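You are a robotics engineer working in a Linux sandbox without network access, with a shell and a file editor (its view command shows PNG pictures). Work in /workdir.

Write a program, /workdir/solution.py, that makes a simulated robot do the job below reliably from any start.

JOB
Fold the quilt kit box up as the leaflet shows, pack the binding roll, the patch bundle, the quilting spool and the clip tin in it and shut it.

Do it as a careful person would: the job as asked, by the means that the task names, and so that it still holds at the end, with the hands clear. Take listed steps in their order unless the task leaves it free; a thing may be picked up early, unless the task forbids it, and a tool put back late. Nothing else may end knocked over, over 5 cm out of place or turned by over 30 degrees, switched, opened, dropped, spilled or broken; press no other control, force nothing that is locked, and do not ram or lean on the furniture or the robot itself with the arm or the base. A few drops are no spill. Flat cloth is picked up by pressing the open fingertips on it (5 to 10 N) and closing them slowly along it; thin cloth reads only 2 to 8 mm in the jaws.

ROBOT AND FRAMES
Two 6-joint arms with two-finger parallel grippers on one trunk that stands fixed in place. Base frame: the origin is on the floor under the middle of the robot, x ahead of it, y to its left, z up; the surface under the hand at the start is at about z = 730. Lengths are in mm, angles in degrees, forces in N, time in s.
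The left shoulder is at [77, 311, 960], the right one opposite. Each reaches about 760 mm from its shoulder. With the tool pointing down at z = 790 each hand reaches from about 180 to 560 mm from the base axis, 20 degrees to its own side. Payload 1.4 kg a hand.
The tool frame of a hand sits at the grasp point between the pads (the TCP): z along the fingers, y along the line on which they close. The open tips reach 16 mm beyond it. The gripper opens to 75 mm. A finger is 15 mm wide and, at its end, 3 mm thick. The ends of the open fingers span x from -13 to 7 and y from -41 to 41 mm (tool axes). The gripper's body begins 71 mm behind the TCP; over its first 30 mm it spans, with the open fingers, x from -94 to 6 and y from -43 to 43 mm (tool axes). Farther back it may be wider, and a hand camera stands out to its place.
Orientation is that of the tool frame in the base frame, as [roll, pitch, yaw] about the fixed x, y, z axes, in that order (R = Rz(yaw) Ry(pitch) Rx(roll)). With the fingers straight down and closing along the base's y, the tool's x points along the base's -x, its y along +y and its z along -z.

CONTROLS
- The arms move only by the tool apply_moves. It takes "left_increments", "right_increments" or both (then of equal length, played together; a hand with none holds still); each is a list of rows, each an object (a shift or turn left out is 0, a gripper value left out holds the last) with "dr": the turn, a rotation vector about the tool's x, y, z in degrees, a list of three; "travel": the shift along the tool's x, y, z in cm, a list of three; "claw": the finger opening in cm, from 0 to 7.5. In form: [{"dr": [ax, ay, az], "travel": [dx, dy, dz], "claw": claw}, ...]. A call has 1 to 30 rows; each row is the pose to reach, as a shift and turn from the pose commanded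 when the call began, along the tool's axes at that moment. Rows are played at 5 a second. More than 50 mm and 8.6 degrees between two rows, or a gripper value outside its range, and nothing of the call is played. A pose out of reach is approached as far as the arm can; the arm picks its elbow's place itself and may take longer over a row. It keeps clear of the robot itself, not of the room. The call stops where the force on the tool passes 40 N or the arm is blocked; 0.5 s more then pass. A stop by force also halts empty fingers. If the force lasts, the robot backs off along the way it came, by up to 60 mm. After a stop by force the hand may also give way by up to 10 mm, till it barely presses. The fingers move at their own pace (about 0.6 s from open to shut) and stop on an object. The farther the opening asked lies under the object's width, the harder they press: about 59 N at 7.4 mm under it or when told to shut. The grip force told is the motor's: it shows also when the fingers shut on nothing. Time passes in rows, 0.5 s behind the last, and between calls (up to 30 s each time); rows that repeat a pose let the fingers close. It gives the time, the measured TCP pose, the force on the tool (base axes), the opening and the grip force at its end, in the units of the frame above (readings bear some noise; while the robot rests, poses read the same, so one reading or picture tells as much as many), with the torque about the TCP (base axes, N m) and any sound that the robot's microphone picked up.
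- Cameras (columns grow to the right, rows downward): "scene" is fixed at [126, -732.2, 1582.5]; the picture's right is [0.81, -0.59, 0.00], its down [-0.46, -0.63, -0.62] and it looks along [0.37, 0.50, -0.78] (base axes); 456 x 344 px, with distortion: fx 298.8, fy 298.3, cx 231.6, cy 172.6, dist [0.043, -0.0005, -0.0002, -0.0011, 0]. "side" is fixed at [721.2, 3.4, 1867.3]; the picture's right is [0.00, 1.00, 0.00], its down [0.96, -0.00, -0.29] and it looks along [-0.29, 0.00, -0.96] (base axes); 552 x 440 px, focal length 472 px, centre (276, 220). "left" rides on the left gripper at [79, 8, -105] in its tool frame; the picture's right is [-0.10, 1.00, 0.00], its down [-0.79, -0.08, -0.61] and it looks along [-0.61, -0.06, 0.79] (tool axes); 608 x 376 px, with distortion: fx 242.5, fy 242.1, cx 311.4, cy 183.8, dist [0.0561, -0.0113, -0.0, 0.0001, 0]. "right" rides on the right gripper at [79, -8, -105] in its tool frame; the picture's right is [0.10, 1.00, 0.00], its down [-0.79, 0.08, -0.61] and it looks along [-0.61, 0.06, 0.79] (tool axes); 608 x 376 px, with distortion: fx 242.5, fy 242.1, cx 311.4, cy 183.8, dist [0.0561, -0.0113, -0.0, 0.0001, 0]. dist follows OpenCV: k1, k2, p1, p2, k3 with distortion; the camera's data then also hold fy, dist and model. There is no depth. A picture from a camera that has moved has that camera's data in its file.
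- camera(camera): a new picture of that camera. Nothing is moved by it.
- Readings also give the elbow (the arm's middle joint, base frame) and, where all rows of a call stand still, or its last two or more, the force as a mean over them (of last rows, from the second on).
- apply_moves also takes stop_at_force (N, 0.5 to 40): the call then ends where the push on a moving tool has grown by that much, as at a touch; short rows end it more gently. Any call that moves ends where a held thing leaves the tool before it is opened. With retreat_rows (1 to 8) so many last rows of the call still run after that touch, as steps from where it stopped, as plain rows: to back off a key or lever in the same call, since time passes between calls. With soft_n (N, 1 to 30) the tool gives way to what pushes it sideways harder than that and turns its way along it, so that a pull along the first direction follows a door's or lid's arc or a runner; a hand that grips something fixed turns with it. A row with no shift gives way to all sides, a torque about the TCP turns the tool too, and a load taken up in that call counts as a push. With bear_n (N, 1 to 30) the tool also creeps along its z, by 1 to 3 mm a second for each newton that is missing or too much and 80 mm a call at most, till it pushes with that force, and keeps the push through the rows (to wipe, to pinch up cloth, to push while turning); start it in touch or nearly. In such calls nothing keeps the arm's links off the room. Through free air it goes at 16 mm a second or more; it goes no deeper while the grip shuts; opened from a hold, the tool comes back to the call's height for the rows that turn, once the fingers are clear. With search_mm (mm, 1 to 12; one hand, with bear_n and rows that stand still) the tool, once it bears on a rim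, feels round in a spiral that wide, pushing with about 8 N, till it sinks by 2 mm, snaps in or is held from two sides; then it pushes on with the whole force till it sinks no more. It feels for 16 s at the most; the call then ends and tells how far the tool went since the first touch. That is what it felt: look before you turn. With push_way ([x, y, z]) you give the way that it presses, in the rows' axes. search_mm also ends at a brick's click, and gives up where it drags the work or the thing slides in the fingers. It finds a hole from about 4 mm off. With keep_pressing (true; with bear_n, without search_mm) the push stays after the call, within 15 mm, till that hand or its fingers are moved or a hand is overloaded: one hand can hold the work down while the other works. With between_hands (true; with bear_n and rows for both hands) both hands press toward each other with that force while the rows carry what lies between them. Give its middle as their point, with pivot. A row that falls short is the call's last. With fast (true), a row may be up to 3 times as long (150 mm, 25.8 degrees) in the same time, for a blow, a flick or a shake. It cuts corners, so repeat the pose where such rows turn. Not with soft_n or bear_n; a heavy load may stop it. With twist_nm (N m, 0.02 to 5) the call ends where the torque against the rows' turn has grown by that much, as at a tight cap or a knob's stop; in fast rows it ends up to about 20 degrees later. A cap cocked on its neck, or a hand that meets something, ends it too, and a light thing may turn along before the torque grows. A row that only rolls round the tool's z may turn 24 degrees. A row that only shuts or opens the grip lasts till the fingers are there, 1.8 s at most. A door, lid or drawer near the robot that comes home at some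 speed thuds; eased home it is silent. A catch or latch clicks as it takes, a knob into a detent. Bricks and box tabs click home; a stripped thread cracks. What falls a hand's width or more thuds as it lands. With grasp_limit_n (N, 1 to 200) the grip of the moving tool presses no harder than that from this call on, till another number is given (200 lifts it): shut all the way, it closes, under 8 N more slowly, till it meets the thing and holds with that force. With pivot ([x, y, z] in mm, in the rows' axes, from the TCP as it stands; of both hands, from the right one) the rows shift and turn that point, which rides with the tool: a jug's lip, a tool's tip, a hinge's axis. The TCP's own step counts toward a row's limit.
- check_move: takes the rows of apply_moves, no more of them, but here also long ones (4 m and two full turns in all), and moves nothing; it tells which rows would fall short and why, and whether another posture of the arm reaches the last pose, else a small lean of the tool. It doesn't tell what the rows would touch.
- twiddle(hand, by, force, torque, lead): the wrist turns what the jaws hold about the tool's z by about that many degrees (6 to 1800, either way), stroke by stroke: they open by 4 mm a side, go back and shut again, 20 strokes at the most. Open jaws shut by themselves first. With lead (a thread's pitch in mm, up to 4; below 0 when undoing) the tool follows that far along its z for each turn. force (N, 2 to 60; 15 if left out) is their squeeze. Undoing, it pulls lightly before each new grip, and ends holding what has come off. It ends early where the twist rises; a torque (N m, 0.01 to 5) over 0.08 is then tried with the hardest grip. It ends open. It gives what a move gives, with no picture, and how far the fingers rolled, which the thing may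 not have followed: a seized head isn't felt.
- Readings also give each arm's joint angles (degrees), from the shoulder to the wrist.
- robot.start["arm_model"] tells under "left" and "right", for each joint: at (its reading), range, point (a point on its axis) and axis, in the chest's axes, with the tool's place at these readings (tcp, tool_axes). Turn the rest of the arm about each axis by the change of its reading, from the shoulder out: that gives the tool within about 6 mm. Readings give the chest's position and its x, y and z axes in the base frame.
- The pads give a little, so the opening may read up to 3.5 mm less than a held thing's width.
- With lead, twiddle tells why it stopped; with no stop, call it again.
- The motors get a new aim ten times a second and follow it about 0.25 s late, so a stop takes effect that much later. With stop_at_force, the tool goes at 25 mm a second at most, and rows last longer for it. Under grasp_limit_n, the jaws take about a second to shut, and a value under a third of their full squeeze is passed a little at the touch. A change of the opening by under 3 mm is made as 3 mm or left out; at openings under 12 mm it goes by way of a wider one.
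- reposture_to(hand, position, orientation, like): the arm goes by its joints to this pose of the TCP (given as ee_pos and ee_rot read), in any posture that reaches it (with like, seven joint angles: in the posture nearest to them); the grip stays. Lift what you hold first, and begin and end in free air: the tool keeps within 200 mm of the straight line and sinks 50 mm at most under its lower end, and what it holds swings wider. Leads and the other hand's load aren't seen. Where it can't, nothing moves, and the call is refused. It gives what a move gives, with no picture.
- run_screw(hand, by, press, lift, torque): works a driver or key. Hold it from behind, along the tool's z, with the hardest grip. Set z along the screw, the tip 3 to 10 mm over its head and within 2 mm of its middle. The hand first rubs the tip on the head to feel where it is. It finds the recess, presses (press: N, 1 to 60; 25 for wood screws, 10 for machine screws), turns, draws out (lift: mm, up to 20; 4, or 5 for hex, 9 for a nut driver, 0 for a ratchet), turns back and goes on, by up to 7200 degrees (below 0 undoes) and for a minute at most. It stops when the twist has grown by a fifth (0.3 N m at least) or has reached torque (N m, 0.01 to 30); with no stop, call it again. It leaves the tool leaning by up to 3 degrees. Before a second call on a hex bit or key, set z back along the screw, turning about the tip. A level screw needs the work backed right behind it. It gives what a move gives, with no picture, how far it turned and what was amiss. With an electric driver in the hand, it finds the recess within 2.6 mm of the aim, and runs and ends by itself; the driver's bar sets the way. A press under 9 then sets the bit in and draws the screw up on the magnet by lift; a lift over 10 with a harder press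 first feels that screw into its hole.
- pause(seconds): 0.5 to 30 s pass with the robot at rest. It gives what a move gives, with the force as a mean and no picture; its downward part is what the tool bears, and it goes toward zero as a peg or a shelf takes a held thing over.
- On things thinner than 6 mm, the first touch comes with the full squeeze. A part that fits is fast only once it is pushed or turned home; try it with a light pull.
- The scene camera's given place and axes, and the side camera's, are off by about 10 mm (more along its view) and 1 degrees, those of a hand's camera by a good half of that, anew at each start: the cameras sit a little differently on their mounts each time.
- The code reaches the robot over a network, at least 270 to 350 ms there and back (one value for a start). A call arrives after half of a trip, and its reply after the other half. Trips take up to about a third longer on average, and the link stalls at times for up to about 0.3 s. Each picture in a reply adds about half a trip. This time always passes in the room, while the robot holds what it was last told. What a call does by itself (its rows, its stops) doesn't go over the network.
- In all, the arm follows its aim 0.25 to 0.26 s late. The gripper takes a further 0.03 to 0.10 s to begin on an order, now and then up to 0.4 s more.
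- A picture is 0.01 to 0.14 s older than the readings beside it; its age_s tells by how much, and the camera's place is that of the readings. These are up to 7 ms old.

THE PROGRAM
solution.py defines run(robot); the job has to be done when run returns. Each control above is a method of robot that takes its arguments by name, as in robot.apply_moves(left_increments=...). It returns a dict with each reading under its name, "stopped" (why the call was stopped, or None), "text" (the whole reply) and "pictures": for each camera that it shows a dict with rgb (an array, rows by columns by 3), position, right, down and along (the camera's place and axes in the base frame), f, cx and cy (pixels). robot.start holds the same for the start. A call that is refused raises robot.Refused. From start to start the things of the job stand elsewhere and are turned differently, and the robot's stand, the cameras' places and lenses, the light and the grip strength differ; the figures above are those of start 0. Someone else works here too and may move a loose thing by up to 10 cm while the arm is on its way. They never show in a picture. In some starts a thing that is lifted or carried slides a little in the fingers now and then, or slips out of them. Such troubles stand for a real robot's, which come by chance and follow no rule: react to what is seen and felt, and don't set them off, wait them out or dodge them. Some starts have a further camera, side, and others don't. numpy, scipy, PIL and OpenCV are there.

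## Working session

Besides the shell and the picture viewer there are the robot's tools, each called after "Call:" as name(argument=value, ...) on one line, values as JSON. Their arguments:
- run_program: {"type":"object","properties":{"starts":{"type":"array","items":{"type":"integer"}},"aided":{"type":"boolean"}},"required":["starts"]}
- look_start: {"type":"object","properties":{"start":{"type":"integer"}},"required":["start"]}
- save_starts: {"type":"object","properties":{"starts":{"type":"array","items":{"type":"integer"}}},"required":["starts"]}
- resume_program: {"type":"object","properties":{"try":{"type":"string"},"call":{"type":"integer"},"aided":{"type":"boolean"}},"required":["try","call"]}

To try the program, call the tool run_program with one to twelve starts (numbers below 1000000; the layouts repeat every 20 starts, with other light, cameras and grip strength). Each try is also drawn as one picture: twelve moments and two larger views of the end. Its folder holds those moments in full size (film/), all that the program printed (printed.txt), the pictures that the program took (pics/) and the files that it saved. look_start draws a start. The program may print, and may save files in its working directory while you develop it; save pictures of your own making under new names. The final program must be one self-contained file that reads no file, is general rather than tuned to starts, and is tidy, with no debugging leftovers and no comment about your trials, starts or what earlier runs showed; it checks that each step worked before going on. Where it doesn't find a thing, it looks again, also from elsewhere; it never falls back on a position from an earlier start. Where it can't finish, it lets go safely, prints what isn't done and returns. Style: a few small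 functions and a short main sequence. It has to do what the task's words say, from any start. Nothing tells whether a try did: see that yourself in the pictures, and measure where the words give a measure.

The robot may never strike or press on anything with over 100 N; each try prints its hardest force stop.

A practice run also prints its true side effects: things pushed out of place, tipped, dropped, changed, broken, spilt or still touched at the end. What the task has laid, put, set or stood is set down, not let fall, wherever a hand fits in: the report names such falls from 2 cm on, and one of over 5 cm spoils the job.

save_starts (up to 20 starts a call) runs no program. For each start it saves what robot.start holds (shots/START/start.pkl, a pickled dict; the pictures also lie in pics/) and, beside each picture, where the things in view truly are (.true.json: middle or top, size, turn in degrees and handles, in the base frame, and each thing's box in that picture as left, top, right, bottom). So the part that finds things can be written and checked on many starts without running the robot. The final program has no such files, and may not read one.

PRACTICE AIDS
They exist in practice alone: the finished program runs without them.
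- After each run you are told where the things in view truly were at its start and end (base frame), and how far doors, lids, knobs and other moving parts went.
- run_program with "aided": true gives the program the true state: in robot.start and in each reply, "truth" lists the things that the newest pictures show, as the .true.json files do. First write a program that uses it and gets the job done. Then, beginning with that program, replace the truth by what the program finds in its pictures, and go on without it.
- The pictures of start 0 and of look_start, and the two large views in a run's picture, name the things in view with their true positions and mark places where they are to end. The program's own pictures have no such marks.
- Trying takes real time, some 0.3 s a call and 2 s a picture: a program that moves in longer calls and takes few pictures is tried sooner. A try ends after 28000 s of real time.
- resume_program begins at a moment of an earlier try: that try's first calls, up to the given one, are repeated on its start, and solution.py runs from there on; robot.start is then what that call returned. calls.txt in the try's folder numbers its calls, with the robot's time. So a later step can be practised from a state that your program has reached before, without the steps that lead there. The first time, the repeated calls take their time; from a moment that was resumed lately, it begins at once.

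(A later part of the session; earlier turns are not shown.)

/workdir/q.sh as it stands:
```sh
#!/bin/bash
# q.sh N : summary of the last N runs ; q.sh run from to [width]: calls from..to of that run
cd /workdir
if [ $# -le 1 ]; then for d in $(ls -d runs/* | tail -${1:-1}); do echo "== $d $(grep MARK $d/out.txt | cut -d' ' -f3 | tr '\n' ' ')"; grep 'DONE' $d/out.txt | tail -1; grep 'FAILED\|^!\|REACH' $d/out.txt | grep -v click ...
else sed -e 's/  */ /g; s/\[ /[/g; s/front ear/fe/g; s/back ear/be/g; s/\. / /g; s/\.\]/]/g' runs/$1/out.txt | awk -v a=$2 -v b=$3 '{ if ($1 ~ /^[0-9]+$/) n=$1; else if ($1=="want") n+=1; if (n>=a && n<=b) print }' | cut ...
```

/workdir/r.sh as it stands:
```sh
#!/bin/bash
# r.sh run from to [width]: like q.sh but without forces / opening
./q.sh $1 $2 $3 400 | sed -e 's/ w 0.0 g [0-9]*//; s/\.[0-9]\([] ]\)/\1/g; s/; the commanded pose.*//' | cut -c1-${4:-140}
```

Call:
run_program(starts=[4008,4021,4042,4064,4085,4106,4130,4151,4176,4199])

```text
start 4008: the program ran to its end; ended at 1625 s after 804 calls; force stops 0; side effects: none; picture: runs/135_start4008/film.png
truly, at the start (base frame, mm): quilt kit box middle [470.0, -60.0, 731.0], turned 167.0 degrees; binding roll middle [412.0, 268.0, 753.0], turned -42.0 degrees; quilt kit box inside top [469.0, -61.0, 733.0], turned 167.0 degrees; patch bundle middle [543.0, 318.0, 749.0], turned -38.0 degrees; quilting spool middle [484.0, 240.0, 755.0], turned -42.0 degrees; clip tin middle [476.0, 348.0, 747.0], turned -45.0 degrees; quilt kit box right side middle [354.0, -33.0, 731.0], turned to 0.0 degrees (shut 90.0, open 0.0); quilt kit box right back ear middle [330.0, -139.0, 731.0], turned to 0.0 degrees (shut 90.0, open 0.0); quilt kit box right front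 ear middle [379.0, 74.0, 731.0], turned to -0.0 degrees (shut 90.0, open 0.0); quilt kit box right lid wing middle [315.0, -246.0, 731.0], turned to 0.0 degrees (shut 90.0, open 0.0); quilt kit box back wall middle [445.0, -166.0, 731.0], turned to -0.0 degrees (shut 90.0, open 0.0); quilt kit box front wall middle [494.0, 47.0, 731.0], turned to -0.0 degrees (shut 90.0, open 0.0); quilt kit box wall top middle [501.0, 75.0, 731.0], turned to -0.0 degrees (shut 90.0, open 0.0); quilt kit box lid middle [422.0, -267.0, 731.0], turned to 0.0 degrees (shut 90.0, open 0.0); quilt kit box inner wall middle [507.0, 102.0, 731.0], turned to -0.0 degrees (shut 90.0, open 0.0); quilt kit box left side middle [585.0, -86.0, 731.0], turned to 0.0 degrees (shut 90.0, open 0.0)
truly, at the end (base frame, mm): quilt kit box middle [362.0, -118.0, 731.0], turned 178.0 degrees; binding roll middle [325.0, -155.0, 748.0], turned -67.0 degrees; quilt kit box inside top [362.0, -120.0, 733.0], turned 178.0 degrees; patch bundle middle [405.0, -94.0, 744.0], turned -92.0 degrees; quilting spool middle [399.0, -155.0, 750.0], turned -99.0 degrees; clip tin middle [325.0, -90.0, 742.0], turned 178.0 degrees; quilt kit box lid middle [361.0, -125.0, 779.0], turned to 93.8 degrees (shut 90.0, open 0.0); quilt kit box back wall middle [359.0, -203.0, 757.0], turned to 87.9 degrees (shut 90.0, open 0.0); quilt kit box right back ear middle [293.0, -195.0, 757.0], turned to 92.2 degrees (shut 90.0, open 0.0); quilt kit box left back ear middle [424.0, -200.0, 757.0], turned to 92.2 degrees (shut 90.0, open 0.0); quilt kit box right lid wing middle [273.0, -119.0, 760.0], turned to 90.0 degrees (shut 90.0, open 0.0); quilt kit box left lid wing middle [451.0, -125.0, 760.0], turned to 89.7 degrees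 (shut 90.0, open 0.0); quilt kit box right side middle [268.0, -115.0, 757.0], turned to 89.5 degrees (shut 90.0, open 0.0); quilt kit box left side middle [455.0, -121.0, 757.0], turned to 89.7 degrees (shut 90.0, open 0.0); quilt kit box wall top middle [364.0, -37.0, 782.0], turned to 84.1 degrees (shut 90.0, open 0.0); quilt kit box lid flap middle [364.0, -45.0, 756.0], turned to 86.1 degrees (shut 90.0, open 0.0)
truly, parts that move: quilt kit box right side turns from 90 (shut) to 0 (open) degrees: 0 at the start, 0 to 149.5 on the way, 89.5 at the end; quilt kit box right back ear turns from 90 (shut) to 0 (open) degrees: 0 at the start, -34.5 to 172 on the way, 92.2 at the end; quilt kit box right front ear turns from 90 (shut) to 0 (open) degrees: -0 at the start, -34.1 to 168.7 on the way, 89.6 at the end; quilt kit box right lid wing turns from 90 (shut) to 0 (open) degrees: 0 at the start, 0 to 150.9 on the way, 90 at the end; quilt kit box back wall turns from 90 (shut) to 0 (open) degrees: -0 at the start, -0.2 to 90.6 on the way, 87.9 at the end; quilt kit box front wall turns from 90 (shut) to 0 (open) degrees: -0 at the start, -0.1 to 90.6 on the way, 89.5 at the end; quilt kit box wall top turns from 90 (shut) to 0 (open) degrees: -0 at the start, -0.3 to 90 on the way, 84.1 at the end; quilt kit box lid turns from 90 (shut) to 0 (open) degrees: 0 at the start, -0.7 to 93.8 on the way, 93.8 at the end
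The box is folded, packed and shut.

start 4021: the program ran to its end; ended at 1516 s after 781 calls; force stops 0; side effects: none; picture: runs/135_start4021/film.png
truly, at the start (base frame, mm): quilt kit box middle [365.0, -73.0, 731.0], turned -171.0 degrees; binding roll middle [280.0, 193.0, 753.0], turned -12.0 degrees; quilt kit box inside top [365.0, -75.0, 733.0], turned -171.0 degrees; patch bundle middle [367.0, 301.0, 749.0], turned -8.0 degrees; quilting spool middle [356.0, 205.0, 755.0], turned -12.0 degrees; clip tin middle [294.0, 294.0, 747.0], turned -15.0 degrees; parts board middle [324.0, 247.0, 734.0], turned -11.0 degrees; quilt kit box right front ear middle [230.0, 16.0, 731.0], turned to -0.0 degrees (shut 90.0, open 0.0); quilt kit box right side middle [248.0, -93.0, 731.0], turned to 0.0 degrees (shut 90.0, open 0.0); quilt kit box front wall middle [347.0, 34.0, 731.0], turned to -0.0 degrees (shut 90.0, open 0.0); quilt kit box wall top middle [342.0, 62.0, 731.0], turned to -0.0 degrees (shut 90.0, open 0.0); quilt kit box inner wall middle [338.0, 90.0, 731.0], turned to -0.0 degrees (shut 90.0, open 0.0); quilt kit box right back ear middle [266.0, -200.0, 731.0], turned to 0.0 degrees (shut 90.0, open 0.0); quilt kit box back wall middle [383.0, -181.0, 731.0], turned to -0.0 degrees (shut 90.0, open 0.0); quilt kit box left front ear middle [464.0, 54.0, 731.0], turned to -0.0 degrees (shut 90.0, open 0.0); quilt kit box left side middle [482.0, -54.0, 731.0], turned to 0.0 degrees (shut 90.0, open 0.0)
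truly, at the end (base frame, mm): quilt kit box middle [363.0, -114.0, 731.0], turned 179.0 degrees; binding roll middle [320.0, -147.0, 748.0], turned -33.0 degrees; quilt kit box inside top [363.0, -116.0, 733.0], turned 179.0 degrees; patch bundle middle [403.0, -92.0, 744.0], turned -90.0 degrees; quilting spool middle [402.0, -153.0, 750.0], turned -40.0 degrees; clip tin middle [324.0, -88.0, 742.0], turned 179.0 degrees; quilt kit box lid middle [363.0, -121.0, 781.0], turned to 92.8 degrees (shut 90.0, open 0.0); quilt kit box back wall middle [361.0, -200.0, 757.0], turned to 87.8 degrees (shut 90.0, open 0.0); quilt kit box right back ear middle [295.0, -193.0, 757.0], turned to 92.1 degrees (shut 90.0, open 0.0); quilt kit box left back ear middle [426.0, -195.0, 756.0], turned to 93.3 degrees (shut 90.0, open 0.0); quilt kit box right lid wing middle [273.0, -117.0, 761.0], turned to 89.3 degrees (shut 90.0, open 0.0); quilt kit box left lid wing middle [452.0, -120.0, 761.0], turned to 89.9 degrees (shut 90.0, open 0.0); quilt kit box right side middle [269.0, -113.0, 757.0], turned to 89.3 degrees (shut 90.0, open 0.0); quilt kit box left side middle [455.0, -116.0, 757.0], turned to 91.5 degrees (shut 90.0, open 0.0); quilt kit box wall top middle [364.0, -33.0, 782.0], turned to 83.2 degrees (shut 90.0, open 0.0); parts board middle [323.0, 248.0, 734.0], turned -11.0 degrees
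truly, parts that move: quilt kit box right front ear turns from 90 (shut) to 0 (open) degrees: -0 at the start, -32.5 to 168.8 on the way, 89.6 at the end; quilt kit box right side turns from 90 (shut) to 0 (open) degrees: 0 at the start, 0 to 149.2 on the way, 89.3 at the end; quilt kit box front wall turns from 90 (shut) to 0 (open) degrees: -0 at the start, -0.1 to 90.6 on the way, 89.5 at the end; quilt kit box wall top turns from 90 (shut) to 0 (open) degrees: -0 at the start, -0.2 to 90 on the way, 83.2 at the end; quilt kit box inner wall turns from 90 (shut) to 0 (open) degrees: -0 at the start, -0 to 128.6 on the way, 95.9 at the end; quilt kit box right back ear turns from 90 (shut) to 0 (open) degrees: 0 at the start, -33 to 172 on the way, 92.1 at the end; quilt kit box back wall turns from 90 (shut) to 0 (open) degrees: -0 at the start, -0.2 to 90.6 on the way, 87.8 at the end; quilt kit box left front ear turns from 90 (shut) to 0 (open) degrees: -0 at the start, -41 to 172 on the way, 89.6 at the end
The box is folded, packed and shut.

start 4042: the program ran to its end; ended at 1479 s after 748 calls; force stops 0; side effects: none; picture: runs/135_start4042/film.png
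truly, at the start (base frame, mm): quilt kit box middle [454.0, -306.0, 731.0], turned -174.0 degrees; binding roll middle [410.0, 123.0, 753.0], turned -115.0 degrees; quilt kit box inside top [454.0, -308.0, 733.0], turned -174.0 degrees; patch bundle middle [496.0, 13.0, 749.0], turned -111.0 degrees; quilting spool middle [404.0, 46.0, 755.0], turned -115.0 degrees; clip tin middle [505.0, 86.0, 747.0], turned -118.0 degrees; quilt kit box right front ear middle [324.0, -210.0, 731.0], turned to -0.0 degrees (shut 90.0, open 0.0); quilt kit box front wall middle [442.0, -198.0, 731.0], turned to -0.0 degrees (shut 90.0, open 0.0); quilt kit box wall top middle [439.0, -169.0, 731.0], turned to -0.0 degrees (shut 90.0, open 0.0); quilt kit box inner wall middle [436.0, -142.0, 731.0], turned to -0.0 degrees (shut 90.0, open 0.0); quilt kit box right side middle [336.0, -319.0, 731.0], turned to 0.0 degrees (shut 90.0, open 0.0); quilt kit box left front ear middle [560.0, -184.0, 731.0], turned to -0.0 degrees (shut 90.0, open 0.0); quilt kit box right back ear middle [347.0, -427.0, 731.0], turned to 0.0 degrees (shut 90.0, open 0.0); quilt kit box left side middle [572.0, -294.0, 731.0], turned to 0.0 degrees (shut 90.0, open 0.0); quilt kit box back wall middle [465.0, -415.0, 731.0], turned to -0.0 degrees (shut 90.0, open 0.0); parts board middle [453.0, 68.0, 734.0], turned -115.0 degrees
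truly, at the end (base frame, mm): quilt kit box middle [355.0, -136.0, 731.0], turned 178.0 degrees; binding roll middle [313.0, -174.0, 748.0], turned -151.0 degrees; quilt kit box inside top [355.0, -138.0, 733.0], turned 178.0 degrees; patch bundle middle [394.0, -107.0, 744.0], turned 178.0 degrees; quilting spool middle [390.0, -174.0, 750.0], turned -135.0 degrees; clip tin middle [316.0, -110.0, 742.0], turned 177.0 degrees; quilt kit box lid middle [355.0, -143.0, 781.0], turned to 92.9 degrees (shut 90.0, open 0.0); quilt kit box back wall middle [351.0, -221.0, 757.0], turned to 87.5 degrees (shut 90.0, open 0.0); quilt kit box left back ear middle [417.0, -220.0, 757.0], turned to 89.8 degrees (shut 90.0, open 0.0); quilt kit box right back ear middle [286.0, -214.0, 757.0], turned to 89.8 degrees (shut 90.0, open 0.0); quilt kit box left lid wing middle [444.0, -144.0, 762.0], turned to 89.5 degrees (shut 90.0, open 0.0); quilt kit box right lid wing middle [266.0, -136.0, 762.0], turned to 89.2 degrees (shut 90.0, open 0.0); quilt kit box left side middle [449.0, -140.0, 757.0], turned to 89.4 degrees (shut 90.0, open 0.0); quilt kit box right side middle [261.0, -132.0, 757.0], turned to 89.8 degrees (shut 90.0, open 0.0); quilt kit box wall top middle [358.0, -55.0, 782.0], turned to 83.4 degrees (shut 90.0, open 0.0); quilt kit box lid flap middle [358.0, -64.0, 760.0], turned to 86.8 degrees (shut 90.0, open 0.0)
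truly, parts that move: quilt kit box right front ear turns from 90 (shut) to 0 (open) degrees: -0 at the start, -35.6 to 167.6 on the way, 89.6 at the end; quilt kit box front wall turns from 90 (shut) to 0 (open) degrees: -0 at the start, -0.1 to 90.6 on the way, 89.5 at the end; quilt kit box wall top turns from 90 (shut) to 0 (open) degrees: -0 at the start, -0.2 to 89.7 on the way, 83.4 at the end; quilt kit box inner wall turns from 90 (shut) to 0 (open) degrees: -0 at the start, -0 to 131.3 on the way, 95.7 at the end; quilt kit box right side turns from 90 (shut) to 0 (open) degrees: 0 at the start, 0 to 149.9 on the way, 89.8 at the end; quilt kit box left front ear turns from 90 (shut) to 0 (open) degrees: -0 at the start, -42.6 to 171.1 on the way, 89.6 at the end; quilt kit box right back ear turns from 90 (shut) to 0 (open) degrees: 0 at the start, -36 to 172 on the way, 89.8 at the end; quilt kit box left side turns from 90 (shut) to 0 (open) degrees: 0 at the start, 0 to 151.6 on the way, 89.4 at the end
The box is folded, packed and shut.

start 4064: the program ran to its end; ended at 1525 s after 794 calls; force stops 0; side effects: none; picture: runs/135_start4064/film.png
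truly, at the start (base frame, mm): quilt kit box middle [360.0, -199.0, 731.0], turned 173.0 degrees; binding roll middle [342.0, 88.0, 753.0], turned 45.0 degrees; quilt kit box inside top [360.0, -200.0, 733.0], turned 173.0 degrees; patch bundle middle [300.0, 221.0, 749.0], turned 49.0 degrees; quilting spool middle [374.0, 158.0, 755.0], turned 45.0 degrees; clip tin middle [266.0, 157.0, 747.0], turned 42.0 degrees; quilt kit box front wall middle [373.0, -90.0, 731.0], turned to -0.0 degrees (shut 90.0, open 0.0); quilt kit box wall top middle [377.0, -62.0, 731.0], turned to -0.0 degrees (shut 90.0, open 0.0); parts board middle [321.0, 155.0, 734.0], turned 45.0 degrees; quilt kit box right side middle [242.0, -184.0, 731.0], turned to 0.0 degrees (shut 90.0, open 0.0); quilt kit box left side middle [478.0, -213.0, 731.0], turned to 0.0 degrees (shut 90.0, open 0.0); quilt kit box inner wall middle [380.0, -34.0, 731.0], turned to -0.0 degrees (shut 90.0, open 0.0); quilt kit box right front ear middle [256.0, -75.0, 731.0], turned to -0.0 degrees (shut 90.0, open 0.0); quilt kit box back wall middle [347.0, -307.0, 731.0], turned to -0.0 degrees (shut 90.0, open 0.0); quilt kit box left front ear middle [491.0, -104.0, 731.0], turned to -0.0 degrees (shut 90.0, open 0.0); quilt kit box right back ear middle [230.0, -292.0, 731.0], turned to 0.0 degrees (shut 90.0, open 0.0)
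truly, at the end (base frame, mm): quilt kit box middle [373.0, -109.0, 731.0], turned 178.0 degrees; binding roll middle [328.0, -151.0, 748.0], turned 8.0 degrees; quilt kit box inside top [372.0, -111.0, 733.0], turned 178.0 degrees; patch bundle middle [405.0, -88.0, 744.0], turned -93.0 degrees; quilting spool middle [405.0, -148.0, 750.0], turned 9.0 degrees; clip tin middle [335.0, -85.0, 742.0], turned -3.0 degrees; quilt kit box lid middle [372.0, -116.0, 780.0], turned to 93.6 degrees (shut 90.0, open 0.0); quilt kit box back wall middle [369.0, -194.0, 757.0], turned to 87.8 degrees (shut 90.0, open 0.0); quilt kit box right back ear middle [304.0, -186.0, 757.0], turned to 91.8 degrees (shut 90.0, open 0.0); quilt kit box left back ear middle [435.0, -192.0, 757.0], turned to 91.8 degrees (shut 90.0, open 0.0); quilt kit box right lid wing middle [283.0, -109.0, 760.0], turned to 89.1 degrees (shut 90.0, open 0.0); quilt kit box left lid wing middle [461.0, -117.0, 760.0], turned to 89.8 degrees (shut 90.0, open 0.0); quilt kit box right side middle [279.0, -105.0, 757.0], turned to 89.7 degrees (shut 90.0, open 0.0); quilt kit box left side middle [466.0, -113.0, 757.0], turned to 89.5 degrees (shut 90.0, open 0.0); quilt kit box wall top middle [376.0, -28.0, 782.0], turned to 84.1 degrees (shut 90.0, open 0.0); quilt kit box lid flap middle [376.0, -37.0, 757.0], turned to 86.2 degrees (shut 90.0, open 0.0)
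truly, parts that move: quilt kit box front wall turns from 90 (shut) to 0 (open) degrees: -0 at the start, -0.2 to 90.6 on the way, 89.5 at the end; quilt kit box wall top turns from 90 (shut) to 0 (open) degrees: -0 at the start, -0.2 to 89.6 on the way, 84.1 at the end; quilt kit box right side turns from 90 (shut) to 0 (open) degrees: 0 at the start, 0 to 148.5 on the way, 89.7 at the end; quilt kit box left side turns from 90 (shut) to 0 (open) degrees: 0 at the start, 0 to 151.3 on the way, 89.5 at the end; quilt kit box inner wall turns from 90 (shut) to 0 (open) degrees: -0 at the start, -0 to 127.7 on the way, 95.1 at the end; quilt kit box right front ear turns from 90 (shut) to 0 (open) degrees: -0 at the start, -29.4 to 169.2 on the way, 89.6 at the end; quilt kit box back wall turns from 90 (shut) to 0 (open) degrees: -0 at the start, -0.5 to 90.6 on the way, 87.8 at the end; quilt kit box left front ear turns from 90 (shut) to 0 (open) degrees: -0 at the start, -41.3 to 172 on the way, 89.6 at the end
The box is folded, packed and shut.

start 4085: the program ran to its end; ended at 1484 s after 729 calls; force stops 1, the hardest at 40 N; side effects: none; picture: runs/135_start4085/film.png
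truly, at the start (base frame, mm): quilt kit box middle [393.0, -274.0, 731.0], turned 164.0 degrees; binding roll middle [449.0, 57.0, 753.0], turned 119.0 degrees; quilt kit box inside top [392.0, -276.0, 733.0], turned 164.0 degrees; patch bundle middle [310.0, 54.0, 749.0], turned 123.0 degrees; quilting spool middle [391.0, 108.0, 755.0], turned 119.0 degrees; clip tin middle [362.0, 3.0, 747.0], turned 116.0 degrees; quilt kit box right front ear middle [308.0, -137.0, 731.0], turned to -0.0 degrees (shut 90.0, open 0.0); quilt kit box right side middle [279.0, -242.0, 731.0], turned to 0.0 degrees (shut 90.0, open 0.0); quilt kit box front wall middle [422.0, -169.0, 731.0], turned to -0.0 degrees (shut 90.0, open 0.0); quilt kit box wall top middle [430.0, -142.0, 731.0], turned to -0.0 degrees (shut 90.0, open 0.0); quilt kit box right back ear middle [250.0, -347.0, 731.0], turned to 0.0 degrees (shut 90.0, open 0.0); quilt kit box inner wall middle [437.0, -115.0, 731.0], turned to -0.0 degrees (shut 90.0, open 0.0); quilt kit box back wall middle [363.0, -380.0, 731.0], turned to -0.0 degrees (shut 90.0, open 0.0); parts board middle [379.0, 56.0, 734.0], turned 119.0 degrees; quilt kit box left front ear middle [537.0, -200.0, 731.0], turned to -0.0 degrees (shut 90.0, open 0.0); quilt kit box left side middle [507.0, -306.0, 731.0], turned to 0.0 degrees (shut 90.0, open 0.0)
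truly, at the end (base frame, mm): quilt kit box middle [354.0, -155.0, 731.0], turned 177.0 degrees; binding roll middle [319.0, -190.0, 748.0], turned 83.0 degrees; quilt kit box inside top [354.0, -157.0, 733.0], turned 177.0 degrees; patch bundle middle [395.0, -135.0, 744.0], turned 88.0 degrees; quilting spool middle [392.0, -200.0, 750.0], turned 90.0 degrees; clip tin middle [317.0, -129.0, 742.0], turned -2.0 degrees; quilt kit box lid middle [354.0, -162.0, 781.0], turned to 92.8 degrees (shut 90.0, open 0.0); quilt kit box back wall middle [351.0, -240.0, 757.0], turned to 87.9 degrees (shut 90.0, open 0.0); quilt kit box left back ear middle [416.0, -238.0, 757.0], turned to 92.0 degrees (shut 90.0, open 0.0); quilt kit box right back ear middle [285.0, -232.0, 757.0], turned to 92.8 degrees (shut 90.0, open 0.0); quilt kit box left lid wing middle [443.0, -163.0, 761.0], turned to 90.0 degrees (shut 90.0, open 0.0); quilt kit box right lid wing middle [265.0, -155.0, 761.0], turned to 89.4 degrees (shut 90.0, open 0.0); quilt kit box left side middle [448.0, -160.0, 757.0], turned to 89.3 degrees (shut 90.0, open 0.0); quilt kit box right side middle [261.0, -151.0, 757.0], turned to 89.6 degrees (shut 90.0, open 0.0); quilt kit box wall top middle [358.0, -75.0, 782.0], turned to 84.0 degrees (shut 90.0, open 0.0); quilt kit box lid flap middle [358.0, -83.0, 759.0], turned to 87.0 degrees (shut 90.0, open 0.0)
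truly, parts that move: quilt kit box right front ear turns from 90 (shut) to 0 (open) degrees: -0 at the start, -36.4 to 171.3 on the way, 89.6 at the end; quilt kit box right side turns from 90 (shut) to 0 (open) degrees: 0 at the start, 0 to 150 on the way, 89.6 at the end; quilt kit box front wall turns from 90 (shut) to 0 (open) degrees: -0 at the start, -0.1 to 90.6 on the way, 89.5 at the end; quilt kit box wall top turns from 90 (shut) to 0 (open) degrees: -0 at the start, -0.3 to 89.7 on the way, 84 at the end; quilt kit box right back ear turns from 90 (shut) to 0 (open) degrees: 0 at the start, -36.8 to 172 on the way, 92.8 at the end; quilt kit box inner wall turns from 90 (shut) to 0 (open) degrees: -0 at the start, -0 to 131.9 on the way, 95.1 at the end; quilt kit box back wall turns from 90 (shut) to 0 (open) degrees: -0 at the start, -0.6 to 90.6 on the way, 87.9 at the end; quilt kit box left front ear turns from 90 (shut) to 0 (open) degrees: -0 at the start, -42.9 to 172 on the way, 89.6 at the end
The box is folded, packed and shut.

start 4106: the program ran to its end; ended at 660 s after 344 calls; force stops 0; side effects: kit box front is still touched; kit box inner is still touched; picture: runs/135_start4106/film.png
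truly, at the start (base frame, mm): quilt kit box middle [449.0, -127.0, 731.0], turned 148.0 degrees; binding roll middle [439.0, 269.0, 753.0], turned 160.0 degrees; quilt kit box inside top [448.0, -129.0, 733.0], turned 148.0 degrees; patch bundle middle [336.0, 175.0, 749.0], turned 164.0 degrees; quilting spool middle [362.0, 269.0, 755.0], turned 160.0 degrees; clip tin middle [409.0, 171.0, 747.0], turned 157.0 degrees; quilt kit box right side middle [348.0, -64.0, 731.0], turned to 0.0 degrees (shut 90.0, open 0.0); quilt kit box right back ear middle [291.0, -156.0, 731.0], turned to 0.0 degrees (shut 90.0, open 0.0); parts board middle [387.0, 222.0, 734.0], turned 160.0 degrees; quilt kit box right front ear middle [407.0, 29.0, 731.0], turned to -0.0 degrees (shut 90.0, open 0.0); quilt kit box right lid wing middle [241.0, -252.0, 731.0], turned to 0.0 degrees (shut 90.0, open 0.0); quilt kit box back wall middle [390.0, -220.0, 731.0], turned to -0.0 degrees (shut 90.0, open 0.0); quilt kit box front wall middle [507.0, -35.0, 731.0], turned to -0.0 degrees (shut 90.0, open 0.0); quilt kit box wall top middle [522.0, -11.0, 731.0], turned to -0.0 degrees (shut 90.0, open 0.0); quilt kit box lid middle [335.0, -308.0, 731.0], turned to 0.0 degrees (shut 90.0, open 0.0); quilt kit box inner wall middle [537.0, 13.0, 731.0], turned to -0.0 degrees (shut 90.0, open 0.0)
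truly, at the end (base frame, mm): quilt kit box middle [403.0, -211.0, 801.0], turned 178.0 degrees; binding roll middle [439.0, 269.0, 753.0], turned 160.0 degrees; quilt kit box inside top [403.0, -213.0, 802.0], turned 178.0 degrees; patch bundle middle [336.0, 175.0, 749.0], turned 164.0 degrees; quilting spool middle [362.0, 269.0, 755.0], turned 160.0 degrees; clip tin middle [409.0, 171.0, 747.0], turned 157.0 degrees; quilt kit box inner wall middle [400.0, -151.0, 848.0], turned to 106.9 degrees (shut 90.0, open 0.0); quilt kit box wall top middle [398.0, -140.0, 869.0], turned to 44.8 degrees (shut 90.0, open 0.0); quilt kit box front wall middle [401.0, -133.0, 843.0], turned to 87.7 degrees (shut 90.0, open 0.0); quilt kit box right front ear middle [337.0, -135.0, 836.0], turned to 89.4 degrees (shut 90.0, open 0.0); quilt kit box left front ear middle [465.0, -140.0, 850.0], turned to 89.5 degrees (shut 90.0, open 0.0); quilt kit box right side middle [307.0, -213.0, 815.0], turned to 88.7 degrees (shut 90.0, open 0.0); quilt kit box left side middle [493.0, -220.0, 836.0], turned to 89.2 degrees (shut 90.0, open 0.0); quilt kit box right back ear middle [332.0, -302.0, 799.0], turned to 69.0 degrees (shut 90.0, open 0.0); quilt kit box left back ear middle [466.0, -308.0, 813.0], turned to 68.5 degrees (shut 90.0, open 0.0); quilt kit box back wall middle [402.0, -318.0, 778.0], turned to 1.1 degrees (shut 90.0, open 0.0)
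truly, parts that move: quilt kit box right side turns from 90 (shut) to 0 (open) degrees: 0 at the start, 0 to 149.3 on the way, 88.7 at the end; quilt kit box right back ear turns from 90 (shut) to 0 (open) degrees: 0 at the start, -33.4 to 136.2 on the way, 69 at the end; quilt kit box right front ear turns from 90 (shut) to 0 (open) degrees: -0 at the start, -32.9 to 168.4 on the way, 89.4 at the end; quilt kit box right lid wing turns from 90 (shut) to 0 (open) degrees: 0 at the start, 0 to 0.5 on the way, 0.5 at the end; quilt kit box back wall turns from 90 (shut) to 0 (open) degrees: -0 at the start, -0.1 to 1.1 on the way, 1.1 at the end; quilt kit box front wall turns from 90 (shut) to 0 (open) degrees: -0 at the start, -0.1 to 90.6 on the way, 87.7 at the end; quilt kit box wall top turns from 90 (shut) to 0 (open) degrees: -0 at the start, -0.3 to 60.2 on the way, 44.8 at the end; quilt kit box lid turns from 90 (shut) to 0 (open) degrees: 0 at the start, -0.1 to 0.3 on the way, -0 at the end
Stopped: the box gives way under the finger. Not done: lock the front wall, fold the flaps of the lid, raise the back wall, pack the things, shut the lid.

start 4130: the program ran to its end; ended at 1540 s after 786 calls; force stops 0; side effects: none; picture: runs/135_start4130/film.png
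truly, at the start (base frame, mm): quilt kit box middle [486.0, -195.0, 731.0], turned -180.0 degrees; binding roll middle [595.0, 198.0, 753.0], turned 142.0 degrees; quilt kit box inside top [486.0, -196.0, 733.0], turned -180.0 degrees; patch bundle middle [468.0, 139.0, 749.0], turned 146.0 degrees; quilting spool middle [522.0, 220.0, 755.0], turned 142.0 degrees; clip tin middle [537.0, 113.0, 747.0], turned 139.0 degrees; quilt kit box right front ear middle [367.0, -85.0, 731.0], turned to -0.0 degrees (shut 90.0, open 0.0); quilt kit box right side middle [367.0, -195.0, 731.0], turned to 0.0 degrees (shut 90.0, open 0.0); quilt kit box front wall middle [486.0, -85.0, 731.0], turned to -0.0 degrees (shut 90.0, open 0.0); quilt kit box wall top middle [486.0, -57.0, 731.0], turned to -0.0 degrees (shut 90.0, open 0.0); quilt kit box inner wall middle [485.0, -29.0, 731.0], turned to -0.0 degrees (shut 90.0, open 0.0); quilt kit box right back ear middle [368.0, -304.0, 731.0], turned to 0.0 degrees (shut 90.0, open 0.0); quilt kit box back wall middle [486.0, -304.0, 731.0], turned to -0.0 degrees (shut 90.0, open 0.0); quilt kit box left front ear middle [604.0, -84.0, 731.0], turned to -0.0 degrees (shut 90.0, open 0.0); quilt kit box left side middle [605.0, -194.0, 731.0], turned to 0.0 degrees (shut 90.0, open 0.0); quilt kit box right lid wing middle [378.0, -412.0, 731.0], turned to 0.0 degrees (shut 90.0, open 0.0)
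truly, at the end (base frame, mm): quilt kit box middle [374.0, -115.0, 731.0], turned 178.0 degrees; binding roll middle [336.0, -148.0, 748.0], turned 105.0 degrees; quilt kit box inside top [374.0, -117.0, 733.0], turned 178.0 degrees; patch bundle middle [415.0, -87.0, 744.0], turned 88.0 degrees; quilting spool middle [410.0, -149.0, 750.0], turned 116.0 degrees; clip tin middle [335.0, -87.0, 742.0], turned -3.0 degrees; quilt kit box lid middle [374.0, -122.0, 781.0], turned to 93.0 degrees (shut 90.0, open 0.0); quilt kit box back wall middle [371.0, -200.0, 757.0], turned to 87.6 degrees (shut 90.0, open 0.0); quilt kit box right back ear middle [306.0, -194.0, 757.0], turned to 90.4 degrees (shut 90.0, open 0.0); quilt kit box left back ear middle [437.0, -198.0, 757.0], turned to 90.3 degrees (shut 90.0, open 0.0); quilt kit box right lid wing middle [285.0, -116.0, 761.0], turned to 89.2 degrees (shut 90.0, open 0.0); quilt kit box left lid wing middle [463.0, -122.0, 761.0], turned to 89.9 degrees (shut 90.0, open 0.0); quilt kit box right side middle [281.0, -112.0, 757.0], turned to 89.8 degrees (shut 90.0, open 0.0); quilt kit box left side middle [468.0, -119.0, 757.0], turned to 89.5 degrees (shut 90.0, open 0.0); quilt kit box wall top middle [377.0, -34.0, 782.0], turned to 83.0 degrees (shut 90.0, open 0.0); quilt kit box lid flap middle [377.0, -43.0, 759.0], turned to 86.8 degrees (shut 90.0, open 0.0)
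truly, parts that move: quilt kit box right front ear turns from 90 (shut) to 0 (open) degrees: -0 at the start, -29.4 to 169.6 on the way, 89.6 at the end; quilt kit box right side turns from 90 (shut) to 0 (open) degrees: 0 at the start, 0 to 148.5 on the way, 89.8 at the end; quilt kit box front wall turns from 90 (shut) to 0 (open) degrees: -0 at the start, -0.1 to 90.6 on the way, 89.5 at the end; quilt kit box wall top turns from 90 (shut) to 0 (open) degrees: -0 at the start, -0.2 to 89.4 on the way, 83 at the end; quilt kit box inner wall turns from 90 (shut) to 0 (open) degrees: -0 at the start, -0 to 128.2 on the way, 96.2 at the end; quilt kit box right back ear turns from 90 (shut) to 0 (open) degrees: 0 at the start, -30 to 172 on the way, 90.4 at the end; quilt kit box back wall turns from 90 (shut) to 0 (open) degrees: -0 at the start, -0.2 to 90.6 on the way, 87.6 at the end; quilt kit box left front ear turns from 90 (shut) to 0 (open) degrees: -0 at the start, -40.7 to 172 on the way, 89.6 at the end
The box is folded, packed and shut.

start 4151: the program ran to its end; ended at 1567 s after 783 calls; force stops 2, the hardest at 40 N; side effects: none; picture: runs/135_start4151/film.png
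truly, at the start (base frame, mm): quilt kit box middle [354.0, -296.0, 731.0], turned -174.0 degrees; binding roll middle [389.0, 32.0, 753.0], turned 100.0 degrees; quilt kit box inside top [354.0, -298.0, 733.0], turned -174.0 degrees; patch bundle middle [256.0, 74.0, 749.0], turned 104.0 degrees; quilting spool middle [350.0, 99.0, 755.0], turned 100.0 degrees; clip tin middle [290.0, 9.0, 747.0], turned 97.0 degrees; quilt kit box front wall middle [342.0, -187.0, 731.0], turned to -0.0 degrees (shut 90.0, open 0.0); quilt kit box wall top middle [340.0, -159.0, 731.0], turned to -0.0 degrees (shut 90.0, open 0.0); quilt kit box inner wall middle [337.0, -131.0, 731.0], turned to -0.0 degrees (shut 90.0, open 0.0); quilt kit box right front ear middle [224.0, -198.0, 731.0], turned to -0.0 degrees (shut 90.0, open 0.0); quilt kit box left front ear middle [460.0, -174.0, 731.0], turned to -0.0 degrees (shut 90.0, open 0.0); quilt kit box right side middle [235.0, -308.0, 731.0], turned to 0.0 degrees (shut 90.0, open 0.0); quilt kit box left side middle [472.0, -284.0, 731.0], turned to 0.0 degrees (shut 90.0, open 0.0); quilt kit box back wall middle [365.0, -405.0, 731.0], turned to -0.0 degrees (shut 90.0, open 0.0); quilt kit box right back ear middle [247.0, -416.0, 731.0], turned to 0.0 degrees (shut 90.0, open 0.0); quilt kit box left back ear middle [482.0, -392.0, 731.0], turned to 0.0 degrees (shut 90.0, open 0.0)
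truly, at the end (base frame, mm): quilt kit box middle [365.0, -134.0, 731.0], turned 179.0 degrees; binding roll middle [324.0, -169.0, 748.0], turned 68.0 degrees; quilt kit box inside top [365.0, -136.0, 733.0], turned 179.0 degrees; patch bundle middle [403.0, -112.0, 744.0], turned 89.0 degrees; quilting spool middle [400.0, -175.0, 750.0], turned 70.0 degrees; clip tin middle [327.0, -108.0, 742.0], turned -1.0 degrees; quilt kit box lid middle [364.0, -141.0, 781.0], turned to 93.0 degrees (shut 90.0, open 0.0); quilt kit box back wall middle [362.0, -219.0, 757.0], turned to 87.7 degrees (shut 90.0, open 0.0); quilt kit box left back ear middle [428.0, -216.0, 757.0], turned to 91.1 degrees (shut 90.0, open 0.0); quilt kit box right back ear middle [297.0, -212.0, 757.0], turned to 91.0 degrees (shut 90.0, open 0.0); quilt kit box left lid wing middle [454.0, -140.0, 761.0], turned to 89.9 degrees (shut 90.0, open 0.0); quilt kit box right lid wing middle [275.0, -135.0, 761.0], turned to 89.3 degrees (shut 90.0, open 0.0); quilt kit box left side middle [458.0, -136.0, 757.0], turned to 89.8 degrees (shut 90.0, open 0.0); quilt kit box right side middle [271.0, -131.0, 757.0], turned to 89.5 degrees (shut 90.0, open 0.0); quilt kit box wall top middle [367.0, -53.0, 782.0], turned to 87.2 degrees (shut 90.0, open 0.0); quilt kit box lid flap middle [367.0, -61.0, 759.0], turned to 86.8 degrees (shut 90.0, open 0.0)
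truly, parts that move: quilt kit box front wall turns from 90 (shut) to 0 (open) degrees: -0 at the start, -0.1 to 90.6 on the way, 89.4 at the end; quilt kit box wall top turns from 90 (shut) to 0 (open) degrees: -0 at the start, -0.1 to 89.9 on the way, 87.2 at the end; quilt kit box inner wall turns from 90 (shut) to 0 (open) degrees: -0 at the start, -0 to 127.4 on the way, 92 at the end; quilt kit box right front ear turns from 90 (shut) to 0 (open) degrees: -0 at the start, -37.2 to 171.9 on the way, 89.6 at the end; quilt kit box left front ear turns from 90 (shut) to 0 (open) degrees: -0 at the start, -42 to 172 on the way, 89.6 at the end; quilt kit box right side turns from 90 (shut) to 0 (open) degrees: 0 at the start, 0 to 150.2 on the way, 89.5 at the end; quilt kit box left side turns from 90 (shut) to 0 (open) degrees: 0 at the start, 0 to 151.5 on the way, 89.8 at the end; quilt kit box back wall turns from 90 (shut) to 0 (open) degrees: -0 at the start, -0.8 to 90.6 on the way, 87.7 at the end
The box is folded, packed and shut.

start 4176: the program ran to its end; ended at 1441 s after 745 calls; force stops 0; side effects: none; picture: runs/135_start4176/film.png
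truly, at the start (base frame, mm): quilt kit box middle [431.0, -170.0, 731.0], turned 176.0 degrees; binding roll middle [299.0, 189.0, 753.0], turned -90.0 degrees; quilt kit box inside top [431.0, -172.0, 733.0], turned 176.0 degrees; patch bundle middle [423.0, 125.0, 749.0], turned -86.0 degrees; quilting spool middle [326.0, 117.0, 755.0], turned -90.0 degrees; clip tin middle [401.0, 195.0, 747.0], turned -93.0 degrees; parts board middle [361.0, 157.0, 734.0], turned -90.0 degrees; quilt kit box right front ear middle [321.0, -52.0, 731.0], turned to -0.0 degrees (shut 90.0, open 0.0); quilt kit box right side middle [313.0, -161.0, 731.0], turned to 0.0 degrees (shut 90.0, open 0.0); quilt kit box front wall middle [439.0, -61.0, 731.0], turned to -0.0 degrees (shut 90.0, open 0.0); quilt kit box inner wall middle [444.0, -5.0, 731.0], turned to -0.0 degrees (shut 90.0, open 0.0); quilt kit box wall top middle [441.0, -33.0, 731.0], turned to -0.0 degrees (shut 90.0, open 0.0); quilt kit box right back ear middle [305.0, -270.0, 731.0], turned to 0.0 degrees (shut 90.0, open 0.0); quilt kit box back wall middle [423.0, -279.0, 731.0], turned to -0.0 degrees (shut 90.0, open 0.0); quilt kit box left front ear middle [558.0, -69.0, 731.0], turned to -0.0 degrees (shut 90.0, open 0.0); quilt kit box right lid wing middle [307.0, -378.0, 731.0], turned to 0.0 degrees (shut 90.0, open 0.0)
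truly, at the end (base frame, mm): quilt kit box middle [364.0, -114.0, 731.0], turned 178.0 degrees; binding roll middle [325.0, -150.0, 748.0], turned -126.0 degrees; quilt kit box inside top [364.0, -116.0, 733.0], turned 178.0 degrees; patch bundle middle [405.0, -86.0, 744.0], turned -92.0 degrees; quilting spool middle [401.0, -152.0, 750.0], turned -116.0 degrees; clip tin middle [327.0, -86.0, 742.0], turned 178.0 degrees; quilt kit box lid middle [364.0, -121.0, 781.0], turned to 92.8 degrees (shut 90.0, open 0.0); quilt kit box back wall middle [361.0, -199.0, 757.0], turned to 87.6 degrees (shut 90.0, open 0.0); quilt kit box left back ear middle [427.0, -197.0, 757.0], turned to 90.4 degrees (shut 90.0, open 0.0); quilt kit box right back ear middle [296.0, -192.0, 757.0], turned to 90.2 degrees (shut 90.0, open 0.0); quilt kit box left lid wing middle [453.0, -121.0, 762.0], turned to 90.0 degrees (shut 90.0, open 0.0); quilt kit box right lid wing middle [275.0, -115.0, 762.0], turned to 89.2 degrees (shut 90.0, open 0.0); quilt kit box left side middle [458.0, -117.0, 757.0], turned to 89.8 degrees (shut 90.0, open 0.0); quilt kit box right side middle [271.0, -111.0, 757.0], turned to 89.5 degrees (shut 90.0, open 0.0); quilt kit box wall top middle [367.0, -33.0, 782.0], turned to 87.0 degrees (shut 90.0, open 0.0); quilt kit box lid flap middle [367.0, -41.0, 760.0], turned to 86.9 degrees (shut 90.0, open 0.0)
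truly, parts that move: quilt kit box right front ear turns from 90 (shut) to 0 (open) degrees: -0 at the start, -35.6 to 170 on the way, 89.6 at the end; quilt kit box right side turns from 90 (shut) to 0 (open) degrees: 0 at the start, 0 to 149.9 on the way, 89.5 at the end; quilt kit box front wall turns from 90 (shut) to 0 (open) degrees: -0 at the start, -0.1 to 90.6 on the way, 89.4 at the end; quilt kit box inner wall turns from 90 (shut) to 0 (open) degrees: -0 at the start, -0 to 126.3 on the way, 92.2 at the end; quilt kit box wall top turns from 90 (shut) to 0 (open) degrees: -0 at the start, -0.3 to 90 on the way, 87 at the end; quilt kit box right back ear turns from 90 (shut) to 0 (open) degrees: 0 at the start, -36.1 to 172 on the way, 90.2 at the end; quilt kit box back wall turns from 90 (shut) to 0 (open) degrees: -0 at the start, -0.3 to 90.6 on the way, 87.6 at the end; quilt kit box left front ear turns from 90 (shut) to 0 (open) degrees: -0 at the start, -43.2 to 172 on the way, 89.6 at the end
The box is folded, packed and shut.

start 4199: the program ran to its end; ended at 1578 s after 786 calls; force stops 0; side effects: none; picture: runs/135_start4199/film.png
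truly, at the start (base frame, mm): quilt kit box middle [471.0, -255.0, 731.0], turned -169.0 degrees; binding roll middle [512.0, 194.0, 753.0], turned -118.0 degrees; quilt kit box inside top [472.0, -257.0, 733.0], turned -169.0 degrees; patch bundle middle [592.0, 79.0, 749.0], turned -114.0 degrees; quilting spool middle [503.0, 117.0, 755.0], turned -118.0 degrees; clip tin middle [605.0, 152.0, 747.0], turned -121.0 degrees; quilt kit box right front ear middle [334.0, -170.0, 731.0], turned to -0.0 degrees (shut 90.0, open 0.0); quilt kit box wall top middle [445.0, -120.0, 731.0], turned to -0.0 degrees (shut 90.0, open 0.0); quilt kit box inner wall middle [440.0, -93.0, 731.0], turned to -0.0 degrees (shut 90.0, open 0.0); quilt kit box front wall middle [450.0, -148.0, 731.0], turned to -0.0 degrees (shut 90.0, open 0.0); quilt kit box right side middle [355.0, -278.0, 731.0], turned to 0.0 degrees (shut 90.0, open 0.0); quilt kit box left front ear middle [567.0, -124.0, 731.0], turned to -0.0 degrees (shut 90.0, open 0.0); quilt kit box right back ear middle [376.0, -385.0, 731.0], turned to 0.0 degrees (shut 90.0, open 0.0); quilt kit box back wall middle [492.0, -362.0, 731.0], turned to -0.0 degrees (shut 90.0, open 0.0); quilt kit box left side middle [588.0, -232.0, 731.0], turned to 0.0 degrees (shut 90.0, open 0.0); parts board middle [552.0, 137.0, 734.0], turned -118.0 degrees
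truly, at the end (base frame, mm): quilt kit box middle [360.0, -121.0, 731.0], turned 178.0 degrees; binding roll middle [319.0, -155.0, 748.0], turned -145.0 degrees; quilt kit box inside top [360.0, -123.0, 733.0], turned 178.0 degrees; patch bundle middle [397.0, -96.0, 744.0], turned 179.0 degrees; quilting spool middle [395.0, -157.0, 750.0], turned -125.0 degrees; clip tin middle [321.0, -88.0, 742.0], turned 178.0 degrees; quilt kit box lid middle [360.0, -128.0, 780.0], turned to 93.1 degrees (shut 90.0, open 0.0); quilt kit box back wall middle [356.0, -206.0, 757.0], turned to 87.9 degrees (shut 90.0, open 0.0); quilt kit box left back ear middle [422.0, -203.0, 757.0], turned to 92.6 degrees (shut 90.0, open 0.0); quilt kit box right back ear middle [291.0, -198.0, 756.0], turned to 90.9 degrees (shut 90.0, open 0.0); quilt kit box left lid wing middle [449.0, -128.0, 761.0], turned to 88.9 degrees (shut 90.0, open 0.0); quilt kit box right lid wing middle [271.0, -121.0, 761.0], turned to 89.9 degrees (shut 90.0, open 0.0); quilt kit box left side middle [453.0, -125.0, 757.0], turned to 89.4 degrees (shut 90.0, open 0.0); quilt kit box right side middle [267.0, -117.0, 757.0], turned to 90.5 degrees (shut 90.0, open 0.0); quilt kit box wall top middle [363.0, -40.0, 782.0], turned to 85.4 degrees (shut 90.0, open 0.0); quilt kit box lid flap middle [363.0, -48.0, 758.0], turned to 86.7 degrees (shut 90.0, open 0.0)
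truly, parts that move: quilt kit box right front ear turns from 90 (shut) to 0 (open) degrees: -0 at the start, -32.9 to 171.8 on the way, 89.6 at the end; quilt kit box wall top turns from 90 (shut) to 0 (open) degrees: -0 at the start, -0.3 to 90.4 on the way, 85.4 at the end; quilt kit box inner wall turns from 90 (shut) to 0 (open) degrees: -0 at the start, -0 to 127.4 on the way, 93.7 at the end; quilt kit box front wall turns from 90 (shut) to 0 (open) degrees: -0 at the start, -0.1 to 90.6 on the way, 89.4 at the end; quilt kit box right side turns from 90 (shut) to 0 (open) degrees: 0 at the start, 0 to 149.3 on the way, 90.5 at the end; quilt kit box left front ear turns from 90 (shut) to 0 (open) degrees: -0 at the start, -42.1 to 172 on the way, 89.6 at the end; quilt kit box right back ear turns from 90 (shut) to 0 (open) degrees: 0 at the start, -33.4 to 172 on the way, 90.9 at the end; quilt kit box back wall turns from 90 (shut) to 0 (open) degrees: -0 at the start, -0.4 to 90.5 on the way, 87.9 at the end
The box is folded, packed and shut.
```

```bash
cd /workdir && cp solution.py final_135.py && cp -r src src_135 && tail -32 runs/135_start4106/calls.txt | tr '\n' ';'; ls runs/135_start4106/pics | tail -4; for r in 133_start3006 128_start2006; do ./r.sh $r 300 345 130 | grep -A8 "shut r" | head -9; done
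```

```text
312 608.0 s apply_moves;313 609.2 s apply_moves;314 610.2 s apply_moves;315 611.3 s apply_moves;316 612.4 s apply_moves;317 613.6 s apply_moves;318 616.6 s apply_moves;319 618.0 s pause;320 622.2 s apply_moves;321 623.2 s reposture_to;322 624.9 s apply_moves;323 626.3 s apply_moves;324 627.5 s apply_moves;325 628.7 s apply_moves;326 629.7 s apply_moves;327 633.0 s apply_moves;328 634.4 s apply_moves;329 635.9 s apply_moves;330 637.6 s apply_moves;331 639.1 s apply_moves;332 640.7 s apply_moves;333 641.9 s apply_moves;334 643.6 s apply_moves;335 645.8 s apply_moves;336 647.4 s apply_moves;337 648.8 s apply_moves;338 651.2 s apply_moves;339 653.0 s apply_moves;340 655.2 s apply_moves;341 657.1 s apply_moves;342 658.5 s apply_moves;343 660.1 s apply_moves;304_right.json
304_right.png
329_right.json
329_right.png
317 shut r [16 79 23] F [-9 -5 5] w 11 g 16 top=50 d [2 2 -0] 
325 hold l [-57 64 52] F [1 1 10] top=59 inner=120 d [2 2 -0] 
326 hold l [-64 63 45] F [-2 2 24] d [2 2 -0] 
330 press 8 r [17 80 21] F [10 3 4] w 8 g 28 top=71 inner=109 d [2 3 -0] 
! 332 right ['heard: click, click']
334 press 8 r [17 80 21] F [10 3 4] w 8 g 28 top=83 inner=97 side-=89 d [2 2 -0] 
343 hold r [-1 78 53] F [1 -1 8] top=82 d [2 3 -0] 
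344 hold r [-3 77 51] F [1 0 27] top=83 d [2 3 -0] 
345 ridge r [-3 77 50] F [1 0 26] top=89 inner=92 d [2 3 -0] 
302 shut r [15 75 23] F [-6 -5 5] w 12 g 18 top=45 side-=88 d [0 -1 0] 
310 hold l [-47 56 52] F [2 0 8] top=58 inner=121 d [0 -1 0] 
311 hold l [-55 53 50] F [-0 1 22] d [0 -1 0] 
315 press 8 r [17 74 20] F [2 1 2] w 8 g 20 top=71 inner=109 d [0 -2 0] 
! 317 right ['heard: click, click']
319 press 8 r [17 75 19] F [3 2 3] w 8 g 26 top=81 inner=100 d [0 -2 0] 
330 hold r [-2 74 53] F [-1 -1 8] w 0 g 0 top=79 d [0 -2 0] 
331 hold r [-4 74 50] F [-0 0 27] w 0 g 0 top=83 inner=98 d [0 -2 0] 
332 ridge r [-4 73 50] F [0 -0 27] w 0 g 0 top=89 inner=91 d [0 -2 0] 
```

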